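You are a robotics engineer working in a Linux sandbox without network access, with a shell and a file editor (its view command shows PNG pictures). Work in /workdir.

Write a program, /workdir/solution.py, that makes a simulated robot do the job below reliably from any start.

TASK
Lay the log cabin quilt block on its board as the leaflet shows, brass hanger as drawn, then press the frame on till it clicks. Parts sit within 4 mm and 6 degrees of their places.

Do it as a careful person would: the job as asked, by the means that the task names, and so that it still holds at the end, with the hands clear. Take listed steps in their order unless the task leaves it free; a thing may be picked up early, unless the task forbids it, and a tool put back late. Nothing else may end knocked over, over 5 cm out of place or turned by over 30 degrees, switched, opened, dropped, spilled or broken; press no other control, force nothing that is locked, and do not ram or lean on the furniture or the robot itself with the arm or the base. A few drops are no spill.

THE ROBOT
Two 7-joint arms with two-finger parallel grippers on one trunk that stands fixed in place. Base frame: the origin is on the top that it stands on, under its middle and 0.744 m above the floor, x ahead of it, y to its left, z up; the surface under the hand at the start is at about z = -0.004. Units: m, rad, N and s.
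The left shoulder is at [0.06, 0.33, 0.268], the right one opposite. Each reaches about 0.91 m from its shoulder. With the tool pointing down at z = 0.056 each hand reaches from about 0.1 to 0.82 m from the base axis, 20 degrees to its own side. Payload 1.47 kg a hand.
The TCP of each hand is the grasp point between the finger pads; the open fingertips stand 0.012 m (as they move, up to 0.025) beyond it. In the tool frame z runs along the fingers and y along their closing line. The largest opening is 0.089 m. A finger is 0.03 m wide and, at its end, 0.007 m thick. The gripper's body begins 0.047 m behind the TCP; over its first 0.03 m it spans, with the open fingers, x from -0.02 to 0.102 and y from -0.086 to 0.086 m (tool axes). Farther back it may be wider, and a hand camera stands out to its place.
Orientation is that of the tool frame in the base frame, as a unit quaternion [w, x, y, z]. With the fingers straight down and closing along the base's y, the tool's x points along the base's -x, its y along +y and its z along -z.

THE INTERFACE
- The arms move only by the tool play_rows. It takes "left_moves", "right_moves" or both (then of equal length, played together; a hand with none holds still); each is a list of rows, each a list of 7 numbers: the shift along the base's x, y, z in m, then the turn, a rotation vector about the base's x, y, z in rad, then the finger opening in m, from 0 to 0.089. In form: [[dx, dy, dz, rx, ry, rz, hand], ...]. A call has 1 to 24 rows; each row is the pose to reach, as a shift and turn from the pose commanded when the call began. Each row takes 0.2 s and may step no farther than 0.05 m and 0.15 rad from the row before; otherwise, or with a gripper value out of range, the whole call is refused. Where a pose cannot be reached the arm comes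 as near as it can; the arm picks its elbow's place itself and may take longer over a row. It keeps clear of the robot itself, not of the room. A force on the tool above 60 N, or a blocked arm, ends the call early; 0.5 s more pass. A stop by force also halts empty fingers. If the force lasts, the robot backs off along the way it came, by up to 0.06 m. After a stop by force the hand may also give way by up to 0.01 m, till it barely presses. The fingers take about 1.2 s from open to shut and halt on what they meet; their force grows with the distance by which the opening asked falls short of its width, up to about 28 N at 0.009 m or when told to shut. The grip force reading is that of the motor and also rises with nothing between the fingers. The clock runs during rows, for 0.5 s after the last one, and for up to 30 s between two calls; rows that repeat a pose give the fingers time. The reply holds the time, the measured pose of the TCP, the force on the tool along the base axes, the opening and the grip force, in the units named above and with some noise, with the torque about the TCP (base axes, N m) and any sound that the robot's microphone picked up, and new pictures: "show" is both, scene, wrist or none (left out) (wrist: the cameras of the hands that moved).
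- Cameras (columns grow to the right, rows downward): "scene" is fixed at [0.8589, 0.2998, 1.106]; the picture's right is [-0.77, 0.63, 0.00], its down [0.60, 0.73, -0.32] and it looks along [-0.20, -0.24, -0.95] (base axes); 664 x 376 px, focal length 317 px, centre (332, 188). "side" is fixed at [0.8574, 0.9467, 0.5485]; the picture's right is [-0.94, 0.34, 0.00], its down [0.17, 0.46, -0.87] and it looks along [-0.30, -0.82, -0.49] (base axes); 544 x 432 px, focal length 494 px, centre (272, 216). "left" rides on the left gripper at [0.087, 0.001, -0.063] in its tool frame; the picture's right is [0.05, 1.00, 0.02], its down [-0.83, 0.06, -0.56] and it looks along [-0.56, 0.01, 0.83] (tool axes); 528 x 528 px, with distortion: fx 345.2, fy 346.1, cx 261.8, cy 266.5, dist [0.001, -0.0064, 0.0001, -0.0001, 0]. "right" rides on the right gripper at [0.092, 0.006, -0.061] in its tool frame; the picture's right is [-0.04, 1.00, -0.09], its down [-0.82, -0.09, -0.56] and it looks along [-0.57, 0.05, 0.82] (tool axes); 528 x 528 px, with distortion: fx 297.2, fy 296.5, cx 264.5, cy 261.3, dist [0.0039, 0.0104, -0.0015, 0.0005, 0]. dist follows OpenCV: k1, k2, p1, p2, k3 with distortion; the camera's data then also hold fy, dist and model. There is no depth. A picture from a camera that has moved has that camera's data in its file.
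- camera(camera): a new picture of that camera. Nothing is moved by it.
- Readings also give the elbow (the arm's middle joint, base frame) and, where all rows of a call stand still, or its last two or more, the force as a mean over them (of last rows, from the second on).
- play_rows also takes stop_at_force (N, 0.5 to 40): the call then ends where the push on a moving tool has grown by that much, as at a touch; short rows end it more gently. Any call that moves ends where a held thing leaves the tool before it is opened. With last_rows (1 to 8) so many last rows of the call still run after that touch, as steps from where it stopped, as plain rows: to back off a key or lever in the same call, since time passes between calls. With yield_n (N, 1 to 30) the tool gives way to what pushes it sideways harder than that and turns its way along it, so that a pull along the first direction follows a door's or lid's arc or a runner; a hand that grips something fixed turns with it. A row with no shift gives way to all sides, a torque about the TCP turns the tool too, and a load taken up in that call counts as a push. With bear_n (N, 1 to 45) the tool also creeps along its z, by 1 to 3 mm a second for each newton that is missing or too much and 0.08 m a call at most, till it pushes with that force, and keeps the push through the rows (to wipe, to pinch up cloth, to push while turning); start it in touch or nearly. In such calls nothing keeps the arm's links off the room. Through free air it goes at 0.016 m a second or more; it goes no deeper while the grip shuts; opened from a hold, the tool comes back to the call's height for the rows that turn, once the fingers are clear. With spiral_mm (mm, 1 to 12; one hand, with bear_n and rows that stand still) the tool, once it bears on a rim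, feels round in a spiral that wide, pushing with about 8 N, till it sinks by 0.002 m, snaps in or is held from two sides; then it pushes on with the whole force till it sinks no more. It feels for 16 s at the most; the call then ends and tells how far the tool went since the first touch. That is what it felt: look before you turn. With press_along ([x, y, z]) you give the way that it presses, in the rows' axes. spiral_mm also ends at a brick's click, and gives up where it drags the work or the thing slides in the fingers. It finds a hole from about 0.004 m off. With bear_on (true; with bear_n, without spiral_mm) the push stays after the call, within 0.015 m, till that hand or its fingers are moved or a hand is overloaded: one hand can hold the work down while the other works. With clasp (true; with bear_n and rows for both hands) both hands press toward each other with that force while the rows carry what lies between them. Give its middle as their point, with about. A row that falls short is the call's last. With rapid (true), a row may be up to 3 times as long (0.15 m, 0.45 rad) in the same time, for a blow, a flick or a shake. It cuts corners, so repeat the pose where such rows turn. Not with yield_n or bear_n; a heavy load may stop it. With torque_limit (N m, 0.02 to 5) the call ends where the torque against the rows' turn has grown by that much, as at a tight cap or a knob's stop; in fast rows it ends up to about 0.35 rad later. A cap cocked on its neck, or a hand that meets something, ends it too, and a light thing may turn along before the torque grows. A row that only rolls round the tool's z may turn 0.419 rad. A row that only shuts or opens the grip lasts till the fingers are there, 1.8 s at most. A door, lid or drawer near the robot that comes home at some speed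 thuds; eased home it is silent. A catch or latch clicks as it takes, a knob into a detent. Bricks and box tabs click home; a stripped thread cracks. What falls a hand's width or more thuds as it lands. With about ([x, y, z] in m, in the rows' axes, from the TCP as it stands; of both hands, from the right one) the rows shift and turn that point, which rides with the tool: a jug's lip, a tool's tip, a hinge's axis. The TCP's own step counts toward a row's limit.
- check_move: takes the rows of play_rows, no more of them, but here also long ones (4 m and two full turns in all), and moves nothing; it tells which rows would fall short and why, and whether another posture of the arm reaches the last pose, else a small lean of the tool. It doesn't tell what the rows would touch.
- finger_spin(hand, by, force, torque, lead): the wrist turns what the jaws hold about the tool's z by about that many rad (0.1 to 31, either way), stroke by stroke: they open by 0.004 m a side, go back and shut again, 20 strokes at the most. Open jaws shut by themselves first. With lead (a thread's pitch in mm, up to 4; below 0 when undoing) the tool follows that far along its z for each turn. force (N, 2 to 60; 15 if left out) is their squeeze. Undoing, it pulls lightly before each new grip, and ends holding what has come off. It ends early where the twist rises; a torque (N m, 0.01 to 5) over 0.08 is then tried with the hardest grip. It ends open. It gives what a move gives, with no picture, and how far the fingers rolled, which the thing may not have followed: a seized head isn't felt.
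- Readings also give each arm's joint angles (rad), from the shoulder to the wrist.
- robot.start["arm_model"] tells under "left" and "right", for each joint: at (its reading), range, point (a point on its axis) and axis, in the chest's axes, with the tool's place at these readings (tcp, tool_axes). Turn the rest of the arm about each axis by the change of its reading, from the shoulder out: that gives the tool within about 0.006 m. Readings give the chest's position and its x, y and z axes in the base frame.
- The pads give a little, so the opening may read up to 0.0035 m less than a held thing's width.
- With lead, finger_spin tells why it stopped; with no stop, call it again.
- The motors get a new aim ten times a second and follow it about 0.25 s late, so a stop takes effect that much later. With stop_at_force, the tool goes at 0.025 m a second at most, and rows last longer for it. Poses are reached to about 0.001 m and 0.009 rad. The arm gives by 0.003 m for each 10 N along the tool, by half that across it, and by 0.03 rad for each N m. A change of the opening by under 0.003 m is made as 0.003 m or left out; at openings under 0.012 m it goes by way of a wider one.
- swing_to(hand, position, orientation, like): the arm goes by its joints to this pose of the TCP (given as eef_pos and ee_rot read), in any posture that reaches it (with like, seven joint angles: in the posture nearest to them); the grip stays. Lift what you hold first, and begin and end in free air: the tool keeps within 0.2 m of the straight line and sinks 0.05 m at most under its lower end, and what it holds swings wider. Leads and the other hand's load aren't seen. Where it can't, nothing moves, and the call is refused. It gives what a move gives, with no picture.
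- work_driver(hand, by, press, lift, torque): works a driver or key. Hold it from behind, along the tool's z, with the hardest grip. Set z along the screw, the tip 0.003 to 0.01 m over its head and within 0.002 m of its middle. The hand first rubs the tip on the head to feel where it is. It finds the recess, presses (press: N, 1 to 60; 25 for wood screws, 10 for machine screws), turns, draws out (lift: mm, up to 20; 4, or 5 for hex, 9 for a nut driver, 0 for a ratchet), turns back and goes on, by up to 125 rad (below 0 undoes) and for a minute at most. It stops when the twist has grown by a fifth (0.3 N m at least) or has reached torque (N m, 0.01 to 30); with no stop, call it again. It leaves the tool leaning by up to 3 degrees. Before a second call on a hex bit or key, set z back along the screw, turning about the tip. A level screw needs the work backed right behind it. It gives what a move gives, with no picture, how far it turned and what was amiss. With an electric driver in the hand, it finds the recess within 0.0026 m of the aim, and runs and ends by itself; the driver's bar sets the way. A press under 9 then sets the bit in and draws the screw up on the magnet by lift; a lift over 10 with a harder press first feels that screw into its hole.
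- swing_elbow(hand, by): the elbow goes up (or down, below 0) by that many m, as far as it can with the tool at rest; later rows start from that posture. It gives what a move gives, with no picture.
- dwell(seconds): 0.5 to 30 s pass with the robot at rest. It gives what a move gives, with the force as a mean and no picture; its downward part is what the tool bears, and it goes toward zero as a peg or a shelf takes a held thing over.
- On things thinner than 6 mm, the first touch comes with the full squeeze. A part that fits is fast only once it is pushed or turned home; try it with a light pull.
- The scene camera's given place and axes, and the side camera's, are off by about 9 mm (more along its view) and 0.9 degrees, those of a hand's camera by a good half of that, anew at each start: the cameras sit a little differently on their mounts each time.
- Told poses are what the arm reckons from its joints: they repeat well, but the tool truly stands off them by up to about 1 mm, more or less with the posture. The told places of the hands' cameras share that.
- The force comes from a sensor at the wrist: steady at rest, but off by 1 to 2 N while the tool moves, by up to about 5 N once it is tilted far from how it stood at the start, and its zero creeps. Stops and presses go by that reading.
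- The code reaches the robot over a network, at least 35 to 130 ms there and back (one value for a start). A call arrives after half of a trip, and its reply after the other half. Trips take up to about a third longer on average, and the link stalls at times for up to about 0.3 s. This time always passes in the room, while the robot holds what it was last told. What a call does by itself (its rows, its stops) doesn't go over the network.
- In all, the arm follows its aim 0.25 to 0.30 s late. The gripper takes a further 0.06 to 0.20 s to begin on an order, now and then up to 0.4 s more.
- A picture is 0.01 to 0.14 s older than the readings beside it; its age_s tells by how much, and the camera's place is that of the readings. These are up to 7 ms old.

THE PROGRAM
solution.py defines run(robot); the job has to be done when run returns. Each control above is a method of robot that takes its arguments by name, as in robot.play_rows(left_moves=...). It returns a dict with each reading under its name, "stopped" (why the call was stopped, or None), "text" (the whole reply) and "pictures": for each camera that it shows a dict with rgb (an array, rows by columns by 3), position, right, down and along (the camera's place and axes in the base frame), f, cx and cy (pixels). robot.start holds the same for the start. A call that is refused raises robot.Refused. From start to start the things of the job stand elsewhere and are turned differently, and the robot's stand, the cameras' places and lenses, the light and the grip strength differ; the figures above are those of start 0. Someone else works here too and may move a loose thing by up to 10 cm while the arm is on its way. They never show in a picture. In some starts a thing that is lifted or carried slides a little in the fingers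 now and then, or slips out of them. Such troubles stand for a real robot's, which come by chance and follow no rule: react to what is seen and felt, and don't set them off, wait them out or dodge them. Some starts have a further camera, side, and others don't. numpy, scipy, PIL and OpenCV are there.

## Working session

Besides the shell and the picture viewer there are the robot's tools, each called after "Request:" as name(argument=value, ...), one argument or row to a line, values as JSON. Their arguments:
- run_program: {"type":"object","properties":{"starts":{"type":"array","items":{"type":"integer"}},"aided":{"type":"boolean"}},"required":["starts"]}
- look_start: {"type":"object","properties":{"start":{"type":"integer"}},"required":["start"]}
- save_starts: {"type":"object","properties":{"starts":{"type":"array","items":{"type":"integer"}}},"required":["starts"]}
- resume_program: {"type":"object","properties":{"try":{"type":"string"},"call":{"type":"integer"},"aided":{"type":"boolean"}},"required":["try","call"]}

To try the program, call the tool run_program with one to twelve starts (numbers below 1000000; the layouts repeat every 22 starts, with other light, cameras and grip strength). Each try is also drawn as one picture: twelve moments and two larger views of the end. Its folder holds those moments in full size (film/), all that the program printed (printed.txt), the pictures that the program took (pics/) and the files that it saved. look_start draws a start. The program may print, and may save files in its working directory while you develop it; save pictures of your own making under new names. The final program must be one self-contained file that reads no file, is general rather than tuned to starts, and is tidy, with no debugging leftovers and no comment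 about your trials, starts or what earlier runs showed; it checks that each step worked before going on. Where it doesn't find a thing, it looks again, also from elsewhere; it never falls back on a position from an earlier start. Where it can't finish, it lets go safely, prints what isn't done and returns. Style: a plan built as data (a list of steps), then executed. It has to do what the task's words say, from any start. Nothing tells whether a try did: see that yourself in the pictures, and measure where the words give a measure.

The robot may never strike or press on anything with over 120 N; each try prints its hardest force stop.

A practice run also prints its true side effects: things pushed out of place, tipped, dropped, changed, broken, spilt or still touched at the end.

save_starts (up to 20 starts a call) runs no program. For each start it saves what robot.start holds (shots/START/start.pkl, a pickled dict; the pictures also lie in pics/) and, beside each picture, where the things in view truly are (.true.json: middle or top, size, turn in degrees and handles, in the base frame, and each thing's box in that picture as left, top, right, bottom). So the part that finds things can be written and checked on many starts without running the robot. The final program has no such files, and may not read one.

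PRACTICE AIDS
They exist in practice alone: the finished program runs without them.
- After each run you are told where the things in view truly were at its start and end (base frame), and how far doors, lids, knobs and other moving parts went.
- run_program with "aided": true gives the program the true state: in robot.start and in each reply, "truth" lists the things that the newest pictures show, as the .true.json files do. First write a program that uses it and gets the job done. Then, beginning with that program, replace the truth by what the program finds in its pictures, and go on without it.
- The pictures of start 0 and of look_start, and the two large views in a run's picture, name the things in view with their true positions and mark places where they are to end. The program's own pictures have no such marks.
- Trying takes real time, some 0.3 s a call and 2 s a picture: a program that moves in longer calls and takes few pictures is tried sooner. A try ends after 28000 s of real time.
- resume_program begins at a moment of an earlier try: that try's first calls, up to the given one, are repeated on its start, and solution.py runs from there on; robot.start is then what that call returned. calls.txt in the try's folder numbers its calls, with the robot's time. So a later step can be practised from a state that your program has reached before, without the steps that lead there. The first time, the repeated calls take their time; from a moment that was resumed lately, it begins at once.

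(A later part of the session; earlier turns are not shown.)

View /workdir/runs/035_start104/film.png

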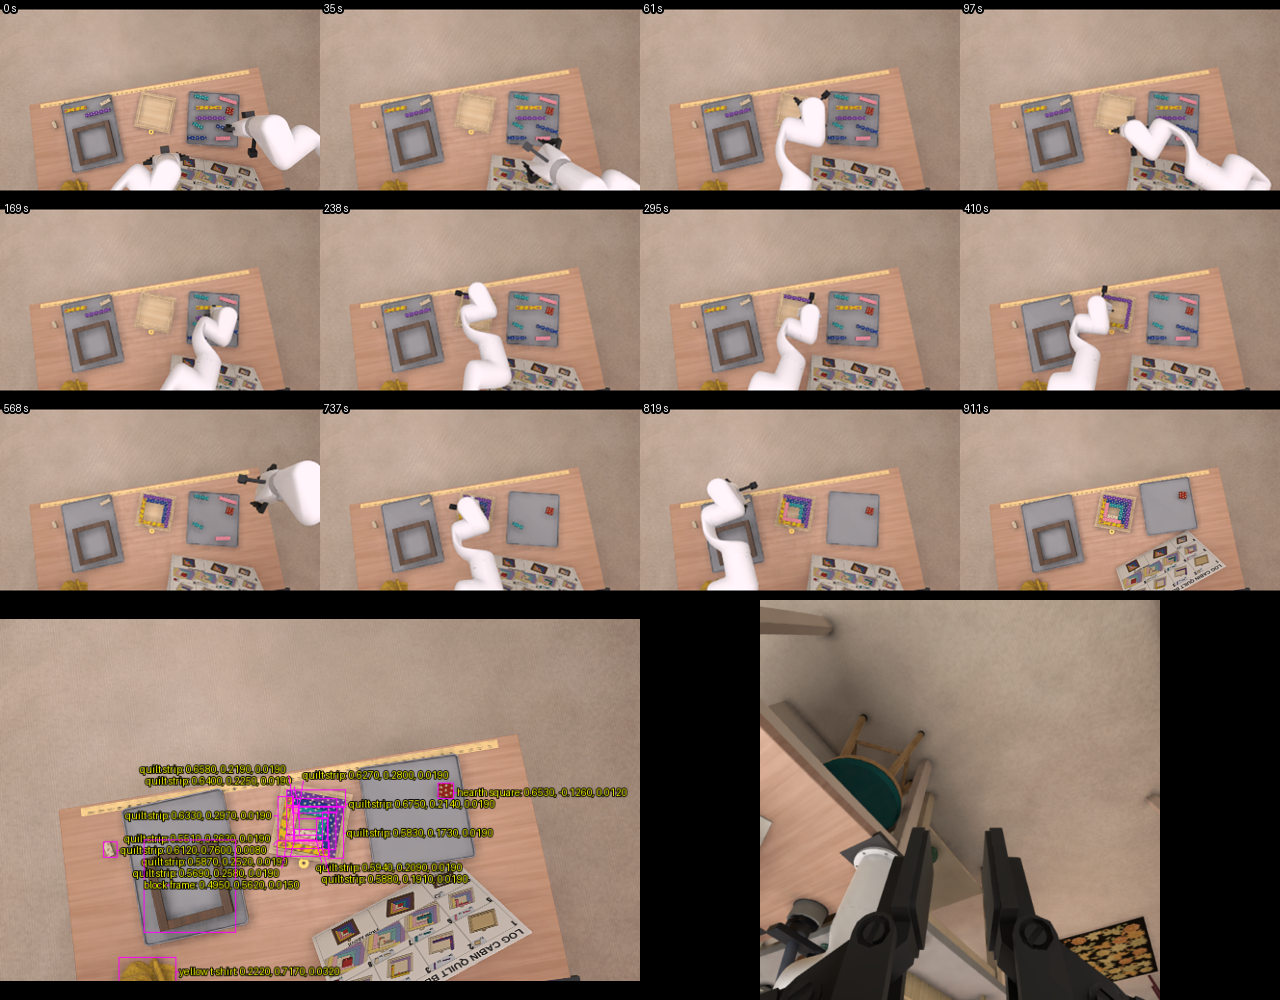

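```bash
cd /workdir && cat src/a_head.py src/d_arm.py
```

```text
"""Lay the log cabin quilt block on its board and press the frame on."""
from collections import namedtuple
from dataclasses import dataclass, replace
from itertools import product

import cv2
import numpy as np
from scipy.ndimage import gaussian_filter1d
from scipy.optimize import least_squares
from scipy.spatial import Delaunay
from scipy.spatial.distance import cdist
from scipy.spatial.transform import Rotation

# Nominal sizes in m; the set's common scale is measured on the board.
CELL = 0.020
PLAY = 0.0004
THICK = 0.016
FLOOR, RIM_TOP = 0.012, 0.020
POCKET, RIM_OUT, PLATE = 0.0807, 0.0887, 0.100
WINDOW, BAR, FRAME_TOP = 0.076, 0.088, 0.0224
HANGER_AT, HANGER_RADII = (0.0, 0.111, 0.003), (0.013, 0.005)
TRAY_FLOOR = 0.0037
SCALES = (0.9, 1.0, 1.1)

# The leaflet's block, in cells from the board's middle: x to the right, y toward the hanger.
# "out" points from a piece to the wall or neighbour that it lies against.
Piece = namedtuple("Piece", "colour length width x y out")
BOTTOM, LEFT, TOP, RIGHT, MIDDLE = (0, -1, 0), (-1, 0, 0), (0, 1, 0), (1, 0, 0), (0, 0, 0)
PIECES = [
    Piece("purple", 8, 1, 0.0, -3.5, BOTTOM),
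    Piece("purple", 7, 1, -3.5, 0.5, LEFT),
    Piece("yellow", 7, 1, 0.5, 3.5, TOP),
    Piece("yellow", 6, 1, 3.5, 0.0, RIGHT),
    Piece("blue", 6, 1, 0.0, -2.5, BOTTOM),
    Piece("blue", 5, 1, -2.5, 0.5, LEFT),
    Piece("pink", 5, 1, 0.5, 2.5, TOP),
    Piece("pink", 4, 1, 2.5, 0.0, RIGHT),
    Piece("teal", 4, 1, 0.0, -1.5, BOTTOM),
    Piece("teal", 3, 1, -1.5, 0.5, LEFT),
    Piece("cream", 3, 1, 0.5, 1.5, TOP),
    Piece("cream", 2, 1, 1.5, 0.0, RIGHT),
    Piece("red", 2, 2, 0.0, 0.0, MIDDLE),
]

# Each fabric's mean tint (see tint()), how far light and cameras spread it, and how its print varies it.
Fabric = namedtuple("Fabric", "tint spread print")
FABRICS = {
    "purple": Fabric((0.30, 0.44, 4.93), (0.07, 0.09, 0.20), (0.09, 0.16, 0.16)),
    "yellow": Fabric((0.20, -0.78, 5.01), (0.07, 0.15, 0.20), (0.11, 0.27, 0.08)),
    "blue": Fabric((-0.15, 0.31, 4.70), (0.08, 0.08, 0.20), (0.10, 0.18, 0.25)),
    "pink": Fabric((0.37, 0.07, 5.28), (0.08, 0.07, 0.18), (0.07, 0.03, 0.05)),
    "teal": Fabric((-0.58, -0.05, 4.91), (0.13, 0.07, 0.20), (0.24, 0.01, 0.17)),
    "cream": Fabric((0.08, -0.16, 5.33), (0.06, 0.07, 0.15), (0.03, 0.02, 0.08)),
    "red": Fabric((0.64, -0.11, 4.72), (0.10, 0.09, 0.18), (0.26, 0.06, 0.26)),
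}
WALNUT = (0.25, -0.22, 4.55)

X, Y, Z = np.eye(3)


# ---------------------------------------------------------------- geometry

def turned(rotvec):
    return Rotation.from_rotvec(rotvec).as_matrix()


def rotvec(matrix):
    return Rotation.from_matrix(matrix).as_rotvec()


def wrap(angle, period=2 * np.pi):
    return (angle + period / 2) % period - period / 2


def norm(vectors):
    return np.linalg.norm(vectors, axis=-1)


def unit(vectors):
    return vectors / np.maximum(norm(vectors), 1e-12)[..., None]


def heading(vector):
    return float(np.arctan2(vector[1], vector[0]))


def at_height(position, z):
    return np.array([position[0], position[1], z])


Pose = namedtuple("Pose", "position axes")
Box = namedtuple("Box", "centre axes half")
# Samples along convex edges: the point, the edge's direction and its two faces' normals.
Shape = namedtuple("Shape", "point along first second radius boxes")


def make_shape(edges, boxes):
    """Sample edges given as (middle, half length, first normal, second normal, rounding)."""
    rows = []
    for middle, half, first, second, radius in edges:
        along = np.cross(first, second)
        for offset in np.linspace(0.004 - half, half - 0.004, 4 + round(half / 0.006)):
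            rows.append((middle + offset * along, along, first, second, radius))
    return Shape(*map(np.array, zip(*rows)), boxes)


def ring_boxes(inner, outer, low, high):
    return [(n * (inner + outer) / 2 + Z * (low + high) / 2,
             abs(n) * (outer - inner) / 2 + abs(np.cross(n, Z)) * outer + Z * (high - low) / 2)
            for n in (X, Y, -X, -Y)]


def half_size(piece):
    return np.array([piece.length * CELL - PLAY, piece.width * CELL - PLAY, THICK]) / 2


def piece_shape(piece):
    """A piece, with the origin at its middle."""
    half = half_size(piece)
    pairs = [(up, n) for up in (Z, -Z) for n in (X, Y, -X, -Y)] + list(product((X, -X), (Y, -Y)))
    edges = [((a + b) * half, abs(np.cross(a, b)) @ half, a, b, 0.0015) for a, b in pairs]
    return make_shape(edges, [(np.zeros(3), half)])


def board_shape():
    """The board, with the origin at the middle of its underside."""
    rings = [(PLATE, FLOOR, 1, 0.0005), (RIM_OUT, RIM_TOP, 1, 0.0015), (POCKET, RIM_TOP, -1, 0.0015)]
    edges = [(n * half + Z * z, half, Z, sign * n, radius)
             for half, z, sign, radius in rings for n in (X, Y, -X, -Y)]
    plate = (Z * FLOOR / 2, np.array([PLATE, PLATE, FLOOR / 2]))
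    return make_shape(edges, [plate] + ring_boxes(POCKET, RIM_OUT, FLOOR, RIM_TOP))


def frame_shape():
    """The frame, with the origin at the middle of its underside."""
    rings = [(PLATE, FRAME_TOP, Z, 1), (WINDOW, FRAME_TOP, Z, -1), (PLATE, 0.0, -Z, 1)]
    edges = [(n * half + Z * z, half, up, sign * n, 0.0015)
             for half, z, up, sign in rings for n in (X, Y, -X, -Y)]
    return make_shape(edges, ring_boxes(WINDOW, PLATE, 0.0, FRAME_TOP))


SHAPES = {"board": board_shape(), "frame": frame_shape(), **{p: piece_shape(p) for p in PIECES}}


@dataclass(frozen=True)
class Body:
    """Where a thing (a piece, "board" or "frame") is."""
    thing: object
    position: np.ndarray
    axes: np.ndarray
    scale: float

    @property
    def shape(self):
        return SHAPES[self.thing]

    @property
    def yaw(self):
        return heading(self.axes[:, 0])

    def world(self, points):
        return self.position + self.scale * np.asarray(points) @ self.axes.T

    def local(self, points):
        return (np.asarray(points) - self.position) @ self.axes / self.scale

    def nudged(self, change):
        """Shifted, turned (both in its own axes) and rescaled by seven numbers."""
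        return Body(self.thing, self.position + self.axes @ change[:3],
                    self.axes @ turned(change[3:6]), self.scale * (1 + change[6]))

    def relative_to(self, pose):
        return replace(self, position=(self.position - pose.position) @ pose.axes, axes=pose.axes.T @ self.axes)

    def carried_by(self, pose):
        return replace(self, position=pose.position + pose.axes @ self.position, axes=pose.axes @ self.axes)

    def boxes(self, margin=0.0):
        return [Box(self.world(c), self.axes, self.scale * h + margin) for c, h in self.shape.boxes]


def hidden(eye, points, boxes):
    """Which points lie in or behind one of the boxes, seen from the eye."""
    result = np.zeros(points.shape[:-1], bool)
    for box in boxes:
        start = (eye - box.centre) @ box.axes
        ray = (points - eye) @ box.axes + 1e-12
        a, b = (-box.half - start) / ray, (box.half - start) / ray
        enter, leave = np.minimum(a, b).max(-1), np.maximum(a, b).min(-1)
        result |= (enter < leave) & (enter < 1) & (leave > 0)
    return result


# ---------------------------------------------------------------- the arms

OPEN = 0.089
PAD_THICK, PAD_WIDE = 0.007, 0.030
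# A finger's thickness from so far behind its tip.
FINGER_PROFILE = [(0.0, PAD_THICK), (0.011, 0.014), (0.05, 0.022), (0.057, 0.035), (0.064, 0.06)]
# With the tool pointing down: the wrist's place from the TCP, and its longest way from the shoulder.
WRIST_BACK, WRIST_UP, WRIST_REACH = 0.076, 0.247, 0.645
NEAREST = 0.155
HIGH = 0.38
TOUCH, FIRM = 3.0, 10.0
GIVE_PER_NEWTON = 0.0005


class Trouble(Exception):
    """Something didn't go as planned; the step may be tried again."""


def tip_length(opening):
    """How far the fingertips stand beyond the TCP."""
    return float(np.interp(opening, [0, 0.02, 0.04, 0.06, OPEN], [0.0243, 0.025, 0.0237, 0.021, 0.0119]))


def pointing_down(position, yaw):
    return Pose(np.asarray(position, float), turned(Z * yaw) @ np.diag([1.0, -1.0, -1.0]))


def distance(a, b):
    """Between two poses, with a turn counted by how far it moves a strip's end."""
    return np.hypot(norm(a.position - b.position), 0.07 * norm(rotvec(a.axes @ b.axes.T)))


def nearest_on(path, tool):
    between = [Pose(a.position + t * (b.position - a.position), turned(t * rotvec(b.axes @ a.axes.T)) @ a.axes)
               for a, b in zip(path, path[1:]) for t in np.linspace(0, 1, 21)]
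    return min(between, key=lambda pose: distance(pose, tool))


class Arm:
    """One arm, with its hand camera."""

    def __init__(self, robot, side):
        self.robot, self.side = robot, side
        self.reply = robot.start
        self.model = robot.start["arm_model"][side]
        self.chest = np.array(robot.start["chest position"])
        self.shoulder = self.chest + self.model["point"][0]
        self.aim = self.pose
        self.opening = OPEN
        self.mount = np.zeros(6)
        self.clicked = False
        self.parked = False
        self.held = None

    def note(self, reply):
        self.reply = reply
        self.clicked |= any(sound in str(reply.get("heard")) for sound in ("click", "snap"))

    def read(self, name):
        return np.array(self.reply[f"{self.side}_{name}"])

    @property
    def pose(self):
        return Pose(self.read("eef_pos"), Rotation.from_quat(np.roll(self.read("ee_rot"), -1)).as_matrix())

    @property
    def gap(self):
        return float(self.read("finger_gap"))

    @property
    def load(self):
        """Where the held thing is."""
        return self.held.carried_by(self.pose)

    @property
    def yaw(self):
        return heading(self.aim.axes[:, 0])

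    def bearing(self, position):
        return heading(position - self.shoulder)

    def radius(self, position):
        return norm((position - self.shoulder)[..., :2])

    def polar(self, radius, bearing, z):
        return at_height(self.shoulder + radius * turned(Z * bearing)[:, 0], z)

    def twist(self, position, yaw):
        """The last joint's angle for a tool that points down."""
        return wrap(yaw - self.bearing(position))

    def farthest(self, z):
        return WRIST_BACK + np.sqrt(WRIST_REACH ** 2 - (z + WRIST_UP - self.shoulder[2]) ** 2)

    def stretch(self, tool):
        """The wrist's way from the shoulder at a pose of the tool, as a share of its longest."""
        return norm(tool.position - tool.axes @ [WRIST_BACK, 0, WRIST_UP] - self.shoulder) / WRIST_REACH

    def spare_reach(self, position):
        """How far a place on the table lies within the reach of the upright tool."""
        return np.minimum(self.radius(position) - NEAREST, self.farthest(0.08) - self.radius(position))

    def within_reach(self, position):
        radius = np.clip(self.radius(position), NEAREST + 0.08, self.farthest(position[2]) - 0.025)
        return self.polar(radius, self.bearing(position), position[2])

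    def easy_yaw(self, position, yaw, period=np.pi):
        """Of the yaws that serve equally, the one that turns the camera away from the robot."""
        ahead = 0.7 * self.bearing(position)
        return ahead + wrap(yaw - ahead, period)

    def tips_at(self, position, yaw, opening):
        """The pose with the fingertips at a place: upright, or leaning as far as the reach demands."""
        excess = self.radius(position) - np.clip(self.radius(position), NEAREST + 0.025, self.farthest(0.08) - 0.028)
        lean = -np.arcsin(np.clip(excess / WRIST_UP, -0.5, 0.5))
        axes = turned(lean * turned(Z * self.bearing(position))[:, 1]) @ pointing_down(position, yaw).axes
        return Pose(position - tip_length(opening) * axes[:, 2], axes)

    def holding_at(self, goal):
        """The tool's pose that puts the held thing at a goal."""
        axes = goal.axes @ self.held.axes.T
        return Pose(goal.position - axes @ self.held.position, axes)

    def tip_corners(self):
        tool = self.pose
        corners = product((PAD_WIDE / 2, -PAD_WIDE / 2), np.array([1, -1]) * (self.gap / 2 + PAD_THICK))
        return tool.position + np.array([(x, y, tip_length(self.gap)) for x, y in corners]) @ tool.axes.T

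    def tool_pose(self, angles):
        """Forward kinematics."""
        axes, origin = np.eye(3), self.chest
        for angle, at, point, axis in zip(angles, *(self.model[k] for k in ("at", "point", "axis"))):
            spin = turned(np.multiply(axis, angle - at))
            axes, origin = axes @ spin, origin + axes @ (point - spin @ point)
        return Pose(origin + axes @ self.model["tcp"], axes @ np.transpose(self.model["tool_axes"]))

    def swing(self, goal, tucked=False):
        """Go by the joints to a pose, with the elbow up.

        Tucked, the first joint doesn't turn outward, which would bring its housing forward over the table."""
        def error(angles):
            tool = self.tool_pose(angles)
            return np.r_[tool.position - goal.position, rotvec(tool.axes @ goal.axes.T) / 3, angles[2] / 50]

        bearings = self.bearing(self.aim.position), self.bearing(goal.position)
        if np.ptp(bearings) > 1.5:
            self.swing(pointing_down(self.polar(0.45, np.mean(bearings), HIGH), np.mean(bearings)), tucked=True)
        low, high = np.transpose(self.model["range"])
        if tucked:
            low[0] = 0.0
        like = least_squares(error, [0.1, 0.3, 0, 1.8, 0, 1.2, 0], bounds=(low, high)).x
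        self.reply = self.robot.swing_to(
            hand=self.side, position=goal.position.tolist(), like=like.tolist(),
            orientation=np.roll(Rotation.from_matrix(goal.axes).as_quat(), 1).tolist())
        self.aim, self.parked = goal, False
        if self.reply["stopped"] or not self.arrived(within=0.015):
            self.aim = self.pose
            raise Trouble(f"the {self.side} arm didn't finish its swing")

    def arrived(self, within):
        return distance(self.pose, self.aim) < within

    def path(self, start, goal, pace):
        """Poses from start to goal, in an arc round the shoulder and within the last joint's range."""
        def unfolded(pose):
            yaw = heading(pose.axes[:, 0])
            lean = rotvec(pointing_down(pose.position, yaw).axes.T @ pose.axes)
            return np.r_[self.radius(pose.position), self.bearing(pose.position), pose.position[2],
                         self.bearing(pose.position) + self.twist(pose.position, yaw), lean]

        a, b = unfolded(start), unfolded(goal)
        d = b - a
        count = max(norm(d[:3] * [1, max(a[0], b[0]), 1]) / pace, (abs(d[3]) + norm(d[4:])) / 0.14, 1)
        poses = []
        for state in np.linspace(a, b, int(np.ceil(count)) + 1)[1:]:
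            upright = pointing_down(self.polar(*state[:3]), state[3])
            poses.append(Pose(upright.position, upright.axes @ turned(state[4:])))
        return poses

    def move(self, *goals, opening=None, pace=0.045, rest=0, **options):
        """Go through the goals and rest for some rows. Returns whether a touch ended the move."""
        if opening is not None:
            self.opening = float(opening)
        poses = [self.aim]
        for goal in goals:
            poses += self.path(poses[-1], goal, pace)
        poses = poses[1:] + poses[-1:] * rest
        while poses:
            batch, poses = poses[:22], poses[22:]
            rows = [np.r_[p.position - self.aim.position, rotvec(p.axes @ self.aim.axes.T), self.opening].tolist()
                    for p in batch]
            self.note(self.robot.play_rows(**{f"{self.side}_moves": rows}, **options))
            stopped = self.reply["stopped"]
            if stopped and "as was asked" in stopped:
                self.aim = nearest_on([self.aim, *batch], self.pose)
                return True
            self.aim = batch[-1]
            give = GIVE_PER_NEWTON * options.get("stop_at_force", 0)
            if stopped or "out of reach" in self.reply["text"] or not self.arrived(within=0.006 + give):
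                self.aim = self.pose
                raise Trouble(f"the {self.side} arm didn't arrive ({stopped or 'it fell short'})")
        return False

    def shift(self, by, **options):
        return self.move(Pose(self.aim.position + by, self.aim.axes), **options)

    def lift(self, z, **options):
        """Straight up to at least this height."""
        if self.aim.position[2] < z - 0.001:
            self.shift(Z * (z - self.aim.position[2]), **options)

    def lower(self, by):
        """Slowly down. Returns whether it touched something."""
        return self.shift(-Z * by, pace=0.004, stop_at_force=TOUCH)

    def push(self, by):
        """Slowly, giving up where that takes more than a firm push."""
        self.shift(by, pace=0.001, stop_at_force=FIRM)

    def back_off(self):
        """Up and out of touch, from wherever a press or a stop has left the tool."""
        rows = [[0, 0, z, 0, 0, 0, self.opening] for z in (0.015, 0.03, 0.045, 0.045, 0.045)]
        self.note(self.robot.play_rows(**{f"{self.side}_moves": rows}))
        self.aim = self.pose

    def set_fingers(self, opening):
        if opening != self.opening:
            self.move(self.aim, opening=opening, rest=2)

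    def rise(self):
        """Up to above everything on the table."""
        if self.aim.position[2] < HIGH - 0.005:
            self.lift(0.07)
            self.move(*(pointing_down(self.within_reach(at_height(self.aim.position, z)), self.yaw)
                        for z in np.linspace(self.aim.position[2], HIGH, 3)[1:]))

    def park(self):
        if not self.parked:
            bearing = np.sign(self.shoulder[1])
            self.rise()
            self.swing(pointing_down(self.polar(0.45, bearing, HIGH), bearing / 2), tucked=True)
            self.parked = True

    def travel(self, goal, **options):
        """Go to a pose with an empty hand; if the way is long, over everything on the table."""
        if norm((goal.position - self.aim.position)[:2]) > 0.16 or self.aim.position[2] > HIGH - 0.005:
            self.rise()
            self.swing(Pose(self.within_reach(at_height(goal.position, HIGH)), goal.axes))
        self.move(goal, **options)

    def hover(self, position, yaw, opening):
        """Bring the fingertips to a place from above."""
        goal = self.tips_at(position, yaw, opening)
        if norm((goal.position - self.aim.position)[:2]) > 0.005:
            self.lift(goal.position[2] + 0.03)
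            self.travel(Pose(goal.position + Z * 0.03, goal.axes))
            self.set_fingers(opening)
        self.move(goal)
        self.set_fingers(opening)

    def feel_top(self, position, yaw, spread, opening=0.0):
        """The height of what lies at a place, by touch; None if nothing is met."""
        self.hover(position + Z * spread, yaw, opening)
        return self.tip_corners()[:, 2].min() if self.lower(2 * spread) else None

    def resting_side(self):
        """The way from between the fingers to the one that rests on something, felt by a light press."""
        def torque():
            return self.read("torque") - np.cross(tip_length(self.gap) * self.pose.axes[:, 2], self.read("ft_force"))

        self.push(-Z * 0.003)
        pressed, across = torque(), self.pose.axes[:, 1]
        self.shift(Z * 0.01, rest=1)
        print("   rests", np.cross(Z, pressed - torque()) @ across)  # DEV
        return across if np.cross(Z, pressed - torque()) @ across > 0 else -across

    def drag(self, *shifts):
        """Press lightly on what the fingertips touch, and slide it along."""
        for by in -Z * 0.002, *shifts:
            self.push(by)
        self.shift(Z * 0.02)

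    def finger_boxes(self, margin=0.001):
        tool, boxes = self.pose, []
        for side, (begin, thick) in product((1, -1), FINGER_PROFILE):
            centre = [0, side * (self.gap + thick) / 2, tip_length(self.gap) - (begin + 0.075) / 2]
            half = np.array([PAD_WIDE, thick, 0.075 - begin]) / 2 + margin
            boxes.append(Box(tool.position + tool.axes @ centre, tool.axes, half))
        return boxes

    def look(self):
        picture = self.robot.camera(camera=self.side)["pictures"][self.side]
        return View(picture, self.mount, self.finger_boxes())

    def look_at(self, point, yaw, height, slant=0.45, aside=0.0):
        """A picture of a point from a camera so high above it."""
        goal = pointing_down(point, yaw)
        place = point + goal.axes @ [slant * height - 0.09, aside, 0.062 - height]
        self.lift(min(place[2], point[2] + 0.08))
        self.travel(Pose(self.within_reach(place), goal.axes), opening=OPEN, rest=2)
        return self.look()

    def sweep(self, bearings):
        """Pictures of the table from high above, at these bearings toward the arm's own side."""
        self.rise()
        views = []
        for bearing in np.sign(self.shoulder[1]) * bearings:
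            upright = pointing_down(self.polar(0.52, bearing, HIGH), bearing)
            self.swing(Pose(upright.position, upright.axes @ turned(Y * 0.35)), tucked=True)
            self.move(self.aim, opening=OPEN, rest=2)
            views.append(self.look())
        return views
```

```bash
cd /workdir && sed -n 1,420p src/e_job.py
```

```text
# ---------------------------------------------------------------- the job

HOVER = 0.008
GRIP_DEPTH = 0.0075
CARRY = 0.045
SQUEEZE = 0.007
FELT_WITHIN = 0.0027
# A part goes in this far clear of its neighbours, and is then moved this far past touching them.
STAND_OFF, NUDGE = 0.004, 0.0015
DIP = 0.0035
# Where a piece lands on a neighbour, it is tried again by so much to the side.
FEEL_ROUND = 0.0011 * np.array([0 * X, X + Y, -X - Y, X - Y, Y - X, 2 * X, -2 * X, 2 * Y, -2 * Y])
# An end that rubs on its way down jams, so it backs off from its wall by one of these shares of its slack.
END_GAPS = np.array([1.0, 1.7, 0.2, 1.35, 0.6])
# Rolled by this angle, a strip that lay on its side falls flat.
TIP_OVER = 0.85
RAKE = 0.3
# The reach that an arm must have to spare to pick a thing up, and to work it into its seat.
TO_PICK, TO_SEAT = 0.02, 0.033
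TRIES = 12

Grip = namedtuple("Grip", "point width")


def name(thing):
    return thing if isinstance(thing, str) else f"{thing.colour} {thing.length} x {thing.width} piece"


def require(condition, complaint):
    if not condition:
        raise Trouble(complaint)


def grip_on(body):
    """Where a body is gripped from above, across its y: a piece at its middle, the frame at a bar's."""
    if body.thing == "frame":
        return Grip(body.world([0, BAR, FRAME_TOP]), (PLATE - WINDOW) * body.scale)
    return Grip(body.world(Z * THICK / 2), 2 * half_size(body.thing)[1] * body.scale)


def quarter_turns(body):
    return [replace(body, axes=body.axes @ turned(Z * k * np.pi / 2)) for k in range(4)]


def facing(body, yaw):
    """The body turned by quarters to come nearest to a yaw."""
    return min(quarter_turns(body), key=lambda turn: abs(wrap(turn.yaw - yaw)))


def tilted(body, pivot, turn, shift):
    """The pose of a body or tool that is turned about a point and then shifted."""
    spin = turned(turn)
    return Pose(pivot + spin @ (body.position - pivot) + shift, spin @ body.axes)


def along_sight(view, body, z):
    """The body, moved along the view's line of sight to a height."""
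    sight = view.eye - body.position
    return replace(body, position=body.position + sight * (z - body.position[2]) / sight[2])


def shows_fabric(view, body):
    print("     fabric", tint_misfit(body.thing, top_tints(view, body).mean(0)).round(1))  # DEV
    return tint_misfit(body.thing, top_tints(view, body).mean(0)) < 6


def plainness(view, body, share):
    """How plainly a view shows a body, of whose outline this share lies on edges."""
    clear = 0.0 if body.thing == "frame" else clearness(view, body)
    return share + 2 * clear if clear else 4 * share


class Bench:
    """Finds the things on the table and keeps track of them."""

    def __init__(self, robot):
        self.robot = robot
        self.arms = [Arm(robot, side) for side in ("left", "right")]
        self.failures = 0
        self.surveys = 0
        self.overview = {}
        self.board = None
        self.board_lost = False
        self.work_area = None
        self.first_seen = {}
        self.loose = {}
        self.laid = []

    @property
    def scale(self):
        return self.board.scale

    @property
    def table(self):
        return self.board.position[2]

    def eased(self, least):
        """The least score that will do; poor light keeps scores low, so less is asked after each failure."""
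        return least / (1 + 0.3 * self.failures)

    def tray_top(self, position):
        """The place at the height of a piece's top in a tray."""
        return at_height(position, self.table + TRAY_FLOOR + THICK * self.scale)

    def seat(self, thing):
        """Where a thing belongs; a piece lies snug against its outer neighbour."""
        if thing == "frame":
            return replace(self.board, thing=thing, position=self.board.world(Z * FLOOR))
        pitch, out = CELL - PLAY, np.array(thing.out)
        middle = [thing.x * pitch, thing.y * pitch, FLOOR + THICK / 2] + out * (POCKET - 4 * pitch)
        return Body(thing, self.board.world(middle), self.board.axes @ turned(Z * out[0] * np.pi / 2), self.scale)

    def block_boxes(self, margin, but=None):
        return [box for piece in self.laid if piece != but for box in self.seat(piece).boxes(margin)]

    def use(self, arm):
        """Work with this arm from now on, with the other one out of its way."""
        for other in self.arms:
            if other is not arm:
                other.park()
        self.arm = arm
        return arm

    def arm_for(self, place, seat=None):
        """The arm that best reaches a place, if possible one that can also work at a seat."""
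        def merit(arm):
            if seat is not None and self.can_seat(arm, seat) and arm.spare_reach(place) > TO_PICK:
                return 1 + min(arm.spare_reach(place) - TO_PICK, arm.spare_reach(seat) - TO_SEAT)
            return arm.spare_reach(place)

        return max(self.arms, key=merit)

    def can_seat(self, arm, seat):
        return arm.spare_reach(seat) > TO_SEAT or arm is self.arm_for(seat)

    def look_around(self, place):
        return self.arm.look_at(place, self.arm.bearing(place), 0.32, slant=0.55)

    def survey(self):
        """Picture the whole table with both hand cameras, from other places each time."""
        bearings = np.array([0.6, -0.1, -0.8]) + 0.3 * np.sin(2 * self.surveys)
        self.surveys += 1
        self.overview = {arm: self.use(arm).sweep(bearings) for arm in self.arms}

    # ---- the board

    def find_board(self):
        """Find the board, and match each hand's camera to it."""
        self.survey()
        score, board = max((spot_square(view, "board", at_height(view.eye, 0.0), 0.35, scale)
                            for views in self.overview.values() for view in views for scale in SCALES),
                           key=lambda found: found[0])
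        print("board", score, board.position)  # DEV
        require(score > self.eased(0.6), "no board is in sight")
        near, far = sorted(self.arms, key=lambda arm: -arm.spare_reach(board.position))
        first = self.measure_board(near, board.position, feel=True)
        second = self.measure_board(far, first.position, feel=False)
        require(abs(first.scale - second.scale) < 0.015, "the cameras disagree on its size")
        self.board = replace(second, scale=(first.scale + second.scale) / 2)

    def measure_board(self, arm, centre, feel):
        """The board's place and size from views all round, which also give the error of the camera's mount."""
        self.use(arm).mount = np.zeros(6)
        views, boards, height = [], [], centre[2]
        for twist, above, aside in [(1.5, 0.30, 0), (2.3, 0.22, 0.03), (0.5, 0.17, -0.03),
                                    (-0.7, 0.28, 0.06), (-1.5, 0.19, 0), (-2.3, 0.28, -0.06)]:
            yaw = arm.bearing(centre) + twist + 0.3 * np.sin(2 * self.failures)
            if min(other.radius(centre + 0.13 * turned(Z * yaw)[:, 0]) for other in self.arms) < 0.2:
                continue
            view = arm.look_at(centre, yaw, above, aside=aside)
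            board, share = fit_board(view, centre)
            print("cal", board.position, round(board.scale, 3), round(share, 2))  # DEV
            if share > self.eased(0.6):
                views.append(view)
                boards.append(board)
                centre = at_height(board.position, height)
        require(len(views) >= 3, "the board's edges don't show")
        if feel:
            floor = arm.feel_top(centre + Z * FLOOR, arm.bearing(centre), 0.025)
            require(floor is not None, "the board wasn't felt")
            height = floor - FLOOR * boards[0].scale
        mount, board, error = calibrate(views, boards, height)
        print("mount", mount, board.position, board.scale, error)  # DEV
        require(error < 0.6, "the pictures of the board disagree")
        board = turned_to_hanger(views, board)
        require(board, "the hanger doesn't show")
        arm.mount = mount
        for view in self.overview[arm]:
            view.remount(mount)
        return board

    def follow_board(self, view, guesses=(), screens=(), least=0.4):
        """Bring the board's place up to date."""
        known, fits = self.board, []
        for self.board in [*guesses, known]:
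            fits.append(refine(view, self.board, LEVEL, (6, 3, 2), [*screens, *self.block_boxes(0.002)]))
        board, share = max(fits, key=lambda fit: fit[1])
        print("   board", [round(f[1], 2) for f in fits], known.local(board.position)[:2] * 1e3, round(wrap(board.yaw - known.yaw), 4))  # DEV
        self.board_lost = share < least
        require(not self.board_lost, "the board isn't where it was")
        self.board = board

    def look_at_board(self):
        view = self.arm.look_at(self.board.position, self.arm.easy_yaw(self.board.position, self.arm.yaw), 0.2)
        self.follow_board(view, [search(view, self.board, 0.008, 0.04, screens=self.block_boxes(0.002))])
        return view

    def refind_board(self):
        """Find the board after it has been moved: by its first piece if that is laid."""
        self.use(self.arm_for(self.board.position))
        view = self.look_around(self.board.position)
        if self.laid:
            seat = self.seat(self.laid[0])
            found = Overhead(view, grip_on(seat).point, 0.2).spot(seat.thing, self.scale)
            guesses = [self.board.relative_to(seat).carried_by(facing(body, seat.yaw)) for _, body in found]
        else:
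            guesses = [facing(spot_square(view, "board", self.board.position, 0.13, self.scale)[1], self.board.yaw)]
        guesses = [replace(guess, position=at_height(guess.position, self.table)) for guess in guesses]
        self.follow_board(view, [search(view, guess, 0.006, 0.04) for guess in guesses])
        if not self.laid:
            self.board = turned_to_hanger([view], self.board) or self.board

    # ---- the loose parts

    def overheads(self):
        return [Overhead(view, self.tray_top(arm.polar(0.5, arm.bearing(view.eye), 0.0)), 0.36)
                for arm, views in self.overview.items() for view in views]

    def is_known(self, view, body):
        """Whether a sighting is only the board, or a laid piece of the same fabric."""
        if body.thing == "frame":
            return "frame" not in self.loose and norm(body.position - self.board.position) < 0.1
        return any((abs(seat.local(along_sight(view, body, seat.position[2]).position)[:2]) < [0.025, 0.008]).all()
                   and abs(wrap(body.yaw - seat.yaw, np.pi)) < 0.3
                   for seat in map(self.seat, self.laid) if seat.thing.colour == body.thing.colour)

    def sightings(self, overheads, thing):
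        """Where the pictures show a loose thing, the clearest first, as (clearness, body)."""
        found = []
        for overhead in overheads:
            found += [(score, body) for score, body in overhead.spot(thing, self.scale)
                      if score > 0.2 and not self.is_known(overhead.view, body)]
            if any(score > 0.9 for score, _ in found):
                break
        return sorted(found, key=lambda sighting: -sighting[0])

    def find_parts(self):
        if self.failures:
            self.survey()
        overheads = self.overheads()
        for thing in [*PIECES, "frame"]:
            for _, body in self.sightings(overheads, thing)[:1]:
                print(name(thing), round(_, 2), body.position)  # DEV
                self.loose[thing] = body
        require(self.loose, "no parts are in sight")
        self.first_seen = dict(self.loose)
        corners = self.board.world(list(product((PLATE, -PLATE), (PLATE, -PLATE), [0])))
        self.work_area = Delaunay(np.r_[corners, [body.position for body in self.loose.values()]][:, :2])

    def guesses(self, thing):
        """Places to look for a thing: where it was, what shows round there, and what a new survey shows."""
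        if thing in self.loose:
            yield self.loose[thing]
            place = self.tray_top(self.loose[thing].position)
            yield from (body for _, body in self.sightings([Overhead(self.look_around(place), place, 0.22)], thing)[:2])
        self.survey()
        yield from (body for _, body in self.sightings(self.overheads(), thing)[:3])

    def close_look(self, guess):
        """Look along a thing with the arm that is to take it. Returns the view, the clearness and the body."""
        arm = self.use(self.arm_for(guess.position, self.seat(guess.thing).position))
        place = self.tray_top(guess.position)
        yaw = arm.easy_yaw(place, guess.yaw + 0.5 * np.sin(2 * self.failures))
        view = arm.look_at(place, yaw, 0.25 if guess.thing == "frame" else 0.2, slant=0.5)
        found = self.sightings((Overhead(view, place + Z * up, 0.13) for up in (0, 0.012, 0.024)), guess.thing)
        for score, body in found[:1]: print("   close", arm.side, round(score, 2), body.position, (body.position - guess.position) * 1e3)  # DEV
        return view, *(found[0] if found else (0.0, guess))

    def locate(self, thing):
        """Find a loose thing from close by and by touch."""
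        for guess in self.guesses(thing):
            view, score, body = self.close_look(guess)
            if norm((body.position - guess.position)[:2]) > 0.03:
                view, score, body = self.close_look(body)
            if score > 0.6 - 0.05 * self.failures:
                return self.felt(view, body)
            # Part way in its seat, a piece doesn't stand out from a neighbour of the same fabric.
            at_seat = thing != "frame" and norm(guess.position - self.seat(thing).position) < 0.02
            if at_seat and shows_fabric(view, guess):
                return self.felt(view, guess)
        raise Trouble(f"the {name(thing)} wasn't found")

    def felt(self, view, body):
        """A sighted body, at the height at which its top is felt."""
        body = self.turned_for_grip(body)
        point = grip_on(body).point
        top = self.arm.feel_top(at_height(point, self.table + 0.04), self.arm.easy_yaw(point, body.yaw), 0.03)
        require(top is not None, "nothing was felt there")
        print("   top", round((top - point[2]) * 1e3, 2), round((top - self.table - THICK * self.scale) * 1e3, 2))  # DEV
        return along_sight(view, body, body.position[2] + top - point[2])

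    def turned_for_grip(self, body):
        """Of the turns that leave a body looking the same, the one whose grip suits the arm best."""
        arm, seat = self.arm, self.seat(body.thing)
        if body.thing == "frame":
            return max(quarter_turns(body), key=lambda frame: min(
                arm.spare_reach(grip_on(place).point) for place in (frame, facing(seat, frame.yaw))))
        return replace(body, axes=turned(Z * arm.easy_yaw(body.position, body.yaw, np.pi / body.thing.width)))

    def free_spot(self, body):
        """A bare place for a piece beside the board, in reach of this arm and of the one that is to lay it."""
        seat, half, step = self.seat(body.thing).position, half_size(body.thing) * self.scale, 0.002
        arms = self.arm, self.arm if self.can_seat(self.arm, seat) else self.arm_for(seat)
        centre = self.board.position + 0.175 * np.sign(self.arm.shoulder[1]) * Y
        view = self.look_around(centre)
        taken = [box for other in (self.board, body, *self.loose.values()) for box in other.boxes(0.002)]
        footprint = np.ones(np.ceil(2 * (half[1::-1] + [0.013, 0.01]) / step).astype(int))
        best = (1.0, None)
        for yaw in np.arange(0, np.pi, np.pi / 12):
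            grid = plan_grid(centre, 0.25, step, yaw)
            plan = tint(cv2.GaussianBlur(view.sample(view.project(grid)), (0, 0), 1.5))
            busy = np.where(view.sees(grid, taken), norm(np.dstack(np.gradient(plan, axis=(0, 1)))), 1.0)
            cost = cv2.dilate(busy, footprint, borderValue=1.0) + 0.1 * norm(grid - centre)
            spare = np.min([arm.spare_reach(grid) for arm in arms], 0)
            cost[(spare < TO_PICK + 0.01) | (self.work_area.find_simplex(grid[..., :2]) < 0)] = 1.0
            if cost.min() < best[0]:
                best = cost.min(), Pose(grid.reshape(-1, 3)[cost.argmin()], turned(Z * yaw))
        print("   spot", round(best[0], 3), best[1] and (best[1].position, round(heading(best[1].axes[:, 0]), 2)))  # DEV
        require(best[1], "there is no bare place to set it down")
        return best[1]


class Job(Bench):
    """Handles the parts."""

    def __init__(self, robot):
        super().__init__(robot)
        self.home = None
        self.as_gripped = None
        self.going_in = None

    # ---- picking up and putting down

    def lies_flat(self, body):
        underside = body.position[2] - (0 if body.thing == "frame" else THICK * self.scale / 2)
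        return underside < self.table + TRAY_FLOOR + FELT_WITHIN

    def fetch(self, thing):
        """Get a thing squarely into a hand that reaches its seat, setting it down on the way if need be."""
        on_side = False
        for _ in range(4):
            body = self.loose[thing] = self.locate(thing)
            if thing == "frame":
                ready = self.lies_flat(body) or self.failures > TRIES // 2
                self.home = body if ready else self.first_seen.get(thing, body)
            else:
                ready = self.lies_flat(body) and self.can_seat(self.arm, self.seat(thing).position)
                self.home = body if ready and not on_side else self.free_spot(body)
            self.pick_up(body)
            on_side = self.held_on_side()
            if ready and not on_side:
                return
            self.put_down()
        raise Trouble("it doesn't come to lie where it can be taken")

    def pick_up(self, body):
        arm, grip, flat = self.arm, grip_on(body), self.lies_flat(body)
        opening, yaw = grip.width + (0.006 if flat else 0.014), arm.easy_yaw(grip.point, body.yaw)
        arm.hover(grip.point + Z * HOVER, yaw, opening)
        view = arm.look()
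        before = body  # DEV
        fits = [refine(view, guess, LEVEL) for guess in (body, search(view, body, 0.008, 0.02 if flat else 0.1))]
        body, share = max(fits, key=lambda fit: plainness(view, *fit))
        print("   hover", round(share, 2), round(plainness(view, body, share), 2), before.local(body.position) * 1e3, round(wrap(body.yaw - before.yaw), 4))  # DEV
        lenient = body.thing != "frame" and (not flat or self.failures > 2)
        require(plainness(view, body, share) > self.eased(1.3) or lenient and shows_fabric(view, body),
                "it isn't under the fingers")
        grip = grip_on(body)
        arm.move(arm.tips_at(grip.point + Z * HOVER, yaw + wrap(body.yaw - yaw, np.pi), opening), rest=1)
        arm.lower(HOVER + GRIP_DEPTH + (0 if flat else 0.004))
        if arm.tip_corners()[:, 2].mean() > grip.point[2] - 0.005:
            self.make_room(body)
            raise Trouble("the fingers had no room beside it")
        arm.set_fingers(grip.width - SQUEEZE)
        print("   gap", arm.gap, round(grip.width, 4), round((grip.point[2] - arm.tip_corners()[:, 2].mean()) * 1e3, 1))  # DEV
        if not -(0.002 if body.thing == "frame" else 0.005) < arm.gap - grip.width < (0.002 if flat else 0.005):
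            arm.set_fingers(opening)
            raise Trouble("the fingers didn't close on its width")
        # The pads turn the thing square to themselves and centre it.
        across = arm.pose.axes[:, 1] * np.sign(arm.pose.axes[:, 1] @ body.axes[:, 1])
        squared = tilted(body, grip.point, np.cross(body.axes[:, 1], across),
                         across * (across @ (arm.pose.position - grip.point)))
        view = arm.look()
        before = replace(body, **squared._asdict())  # DEV
        body, _ = refine(view, replace(body, **squared._asdict()), IN_GRIP)
        print("   held", round(_, 2), before.local(body.position) * 1e3, rotvec(before.axes.T @ body.axes), body.relative_to(arm.pose).position * 1e3)  # DEV
        arm.held, self.as_gripped = body.relative_to(arm.pose), (view, body)
        arm.shift(Z * CARRY, pace=0.015)

    def check_grip(self, view):
        before, body = self.as_gripped
        require(slip(before, view, body) < 2.5, "it slid in the fingers")

    def held_on_side(self):
        return self.arm.gap < grip_on(self.arm.held).width - 0.002

    def let_go(self):
        """Note that the held thing now lies loose under the hand."""
        body, self.arm.held = self.arm.load, None
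        self.loose[body.thing] = replace(body, axes=turned(Z * body.yaw))

    def release(self):
        """Open and draw the fingers off; level from a tipped strip, so that it falls after them."""
        arm = self.arm
        back = -0.025 * arm.aim.axes[:, 2] * [1, 1, 0.2 if self.held_on_side() else 1]
        self.let_go()
        arm.set_fingers(arm.gap + 0.005)
```

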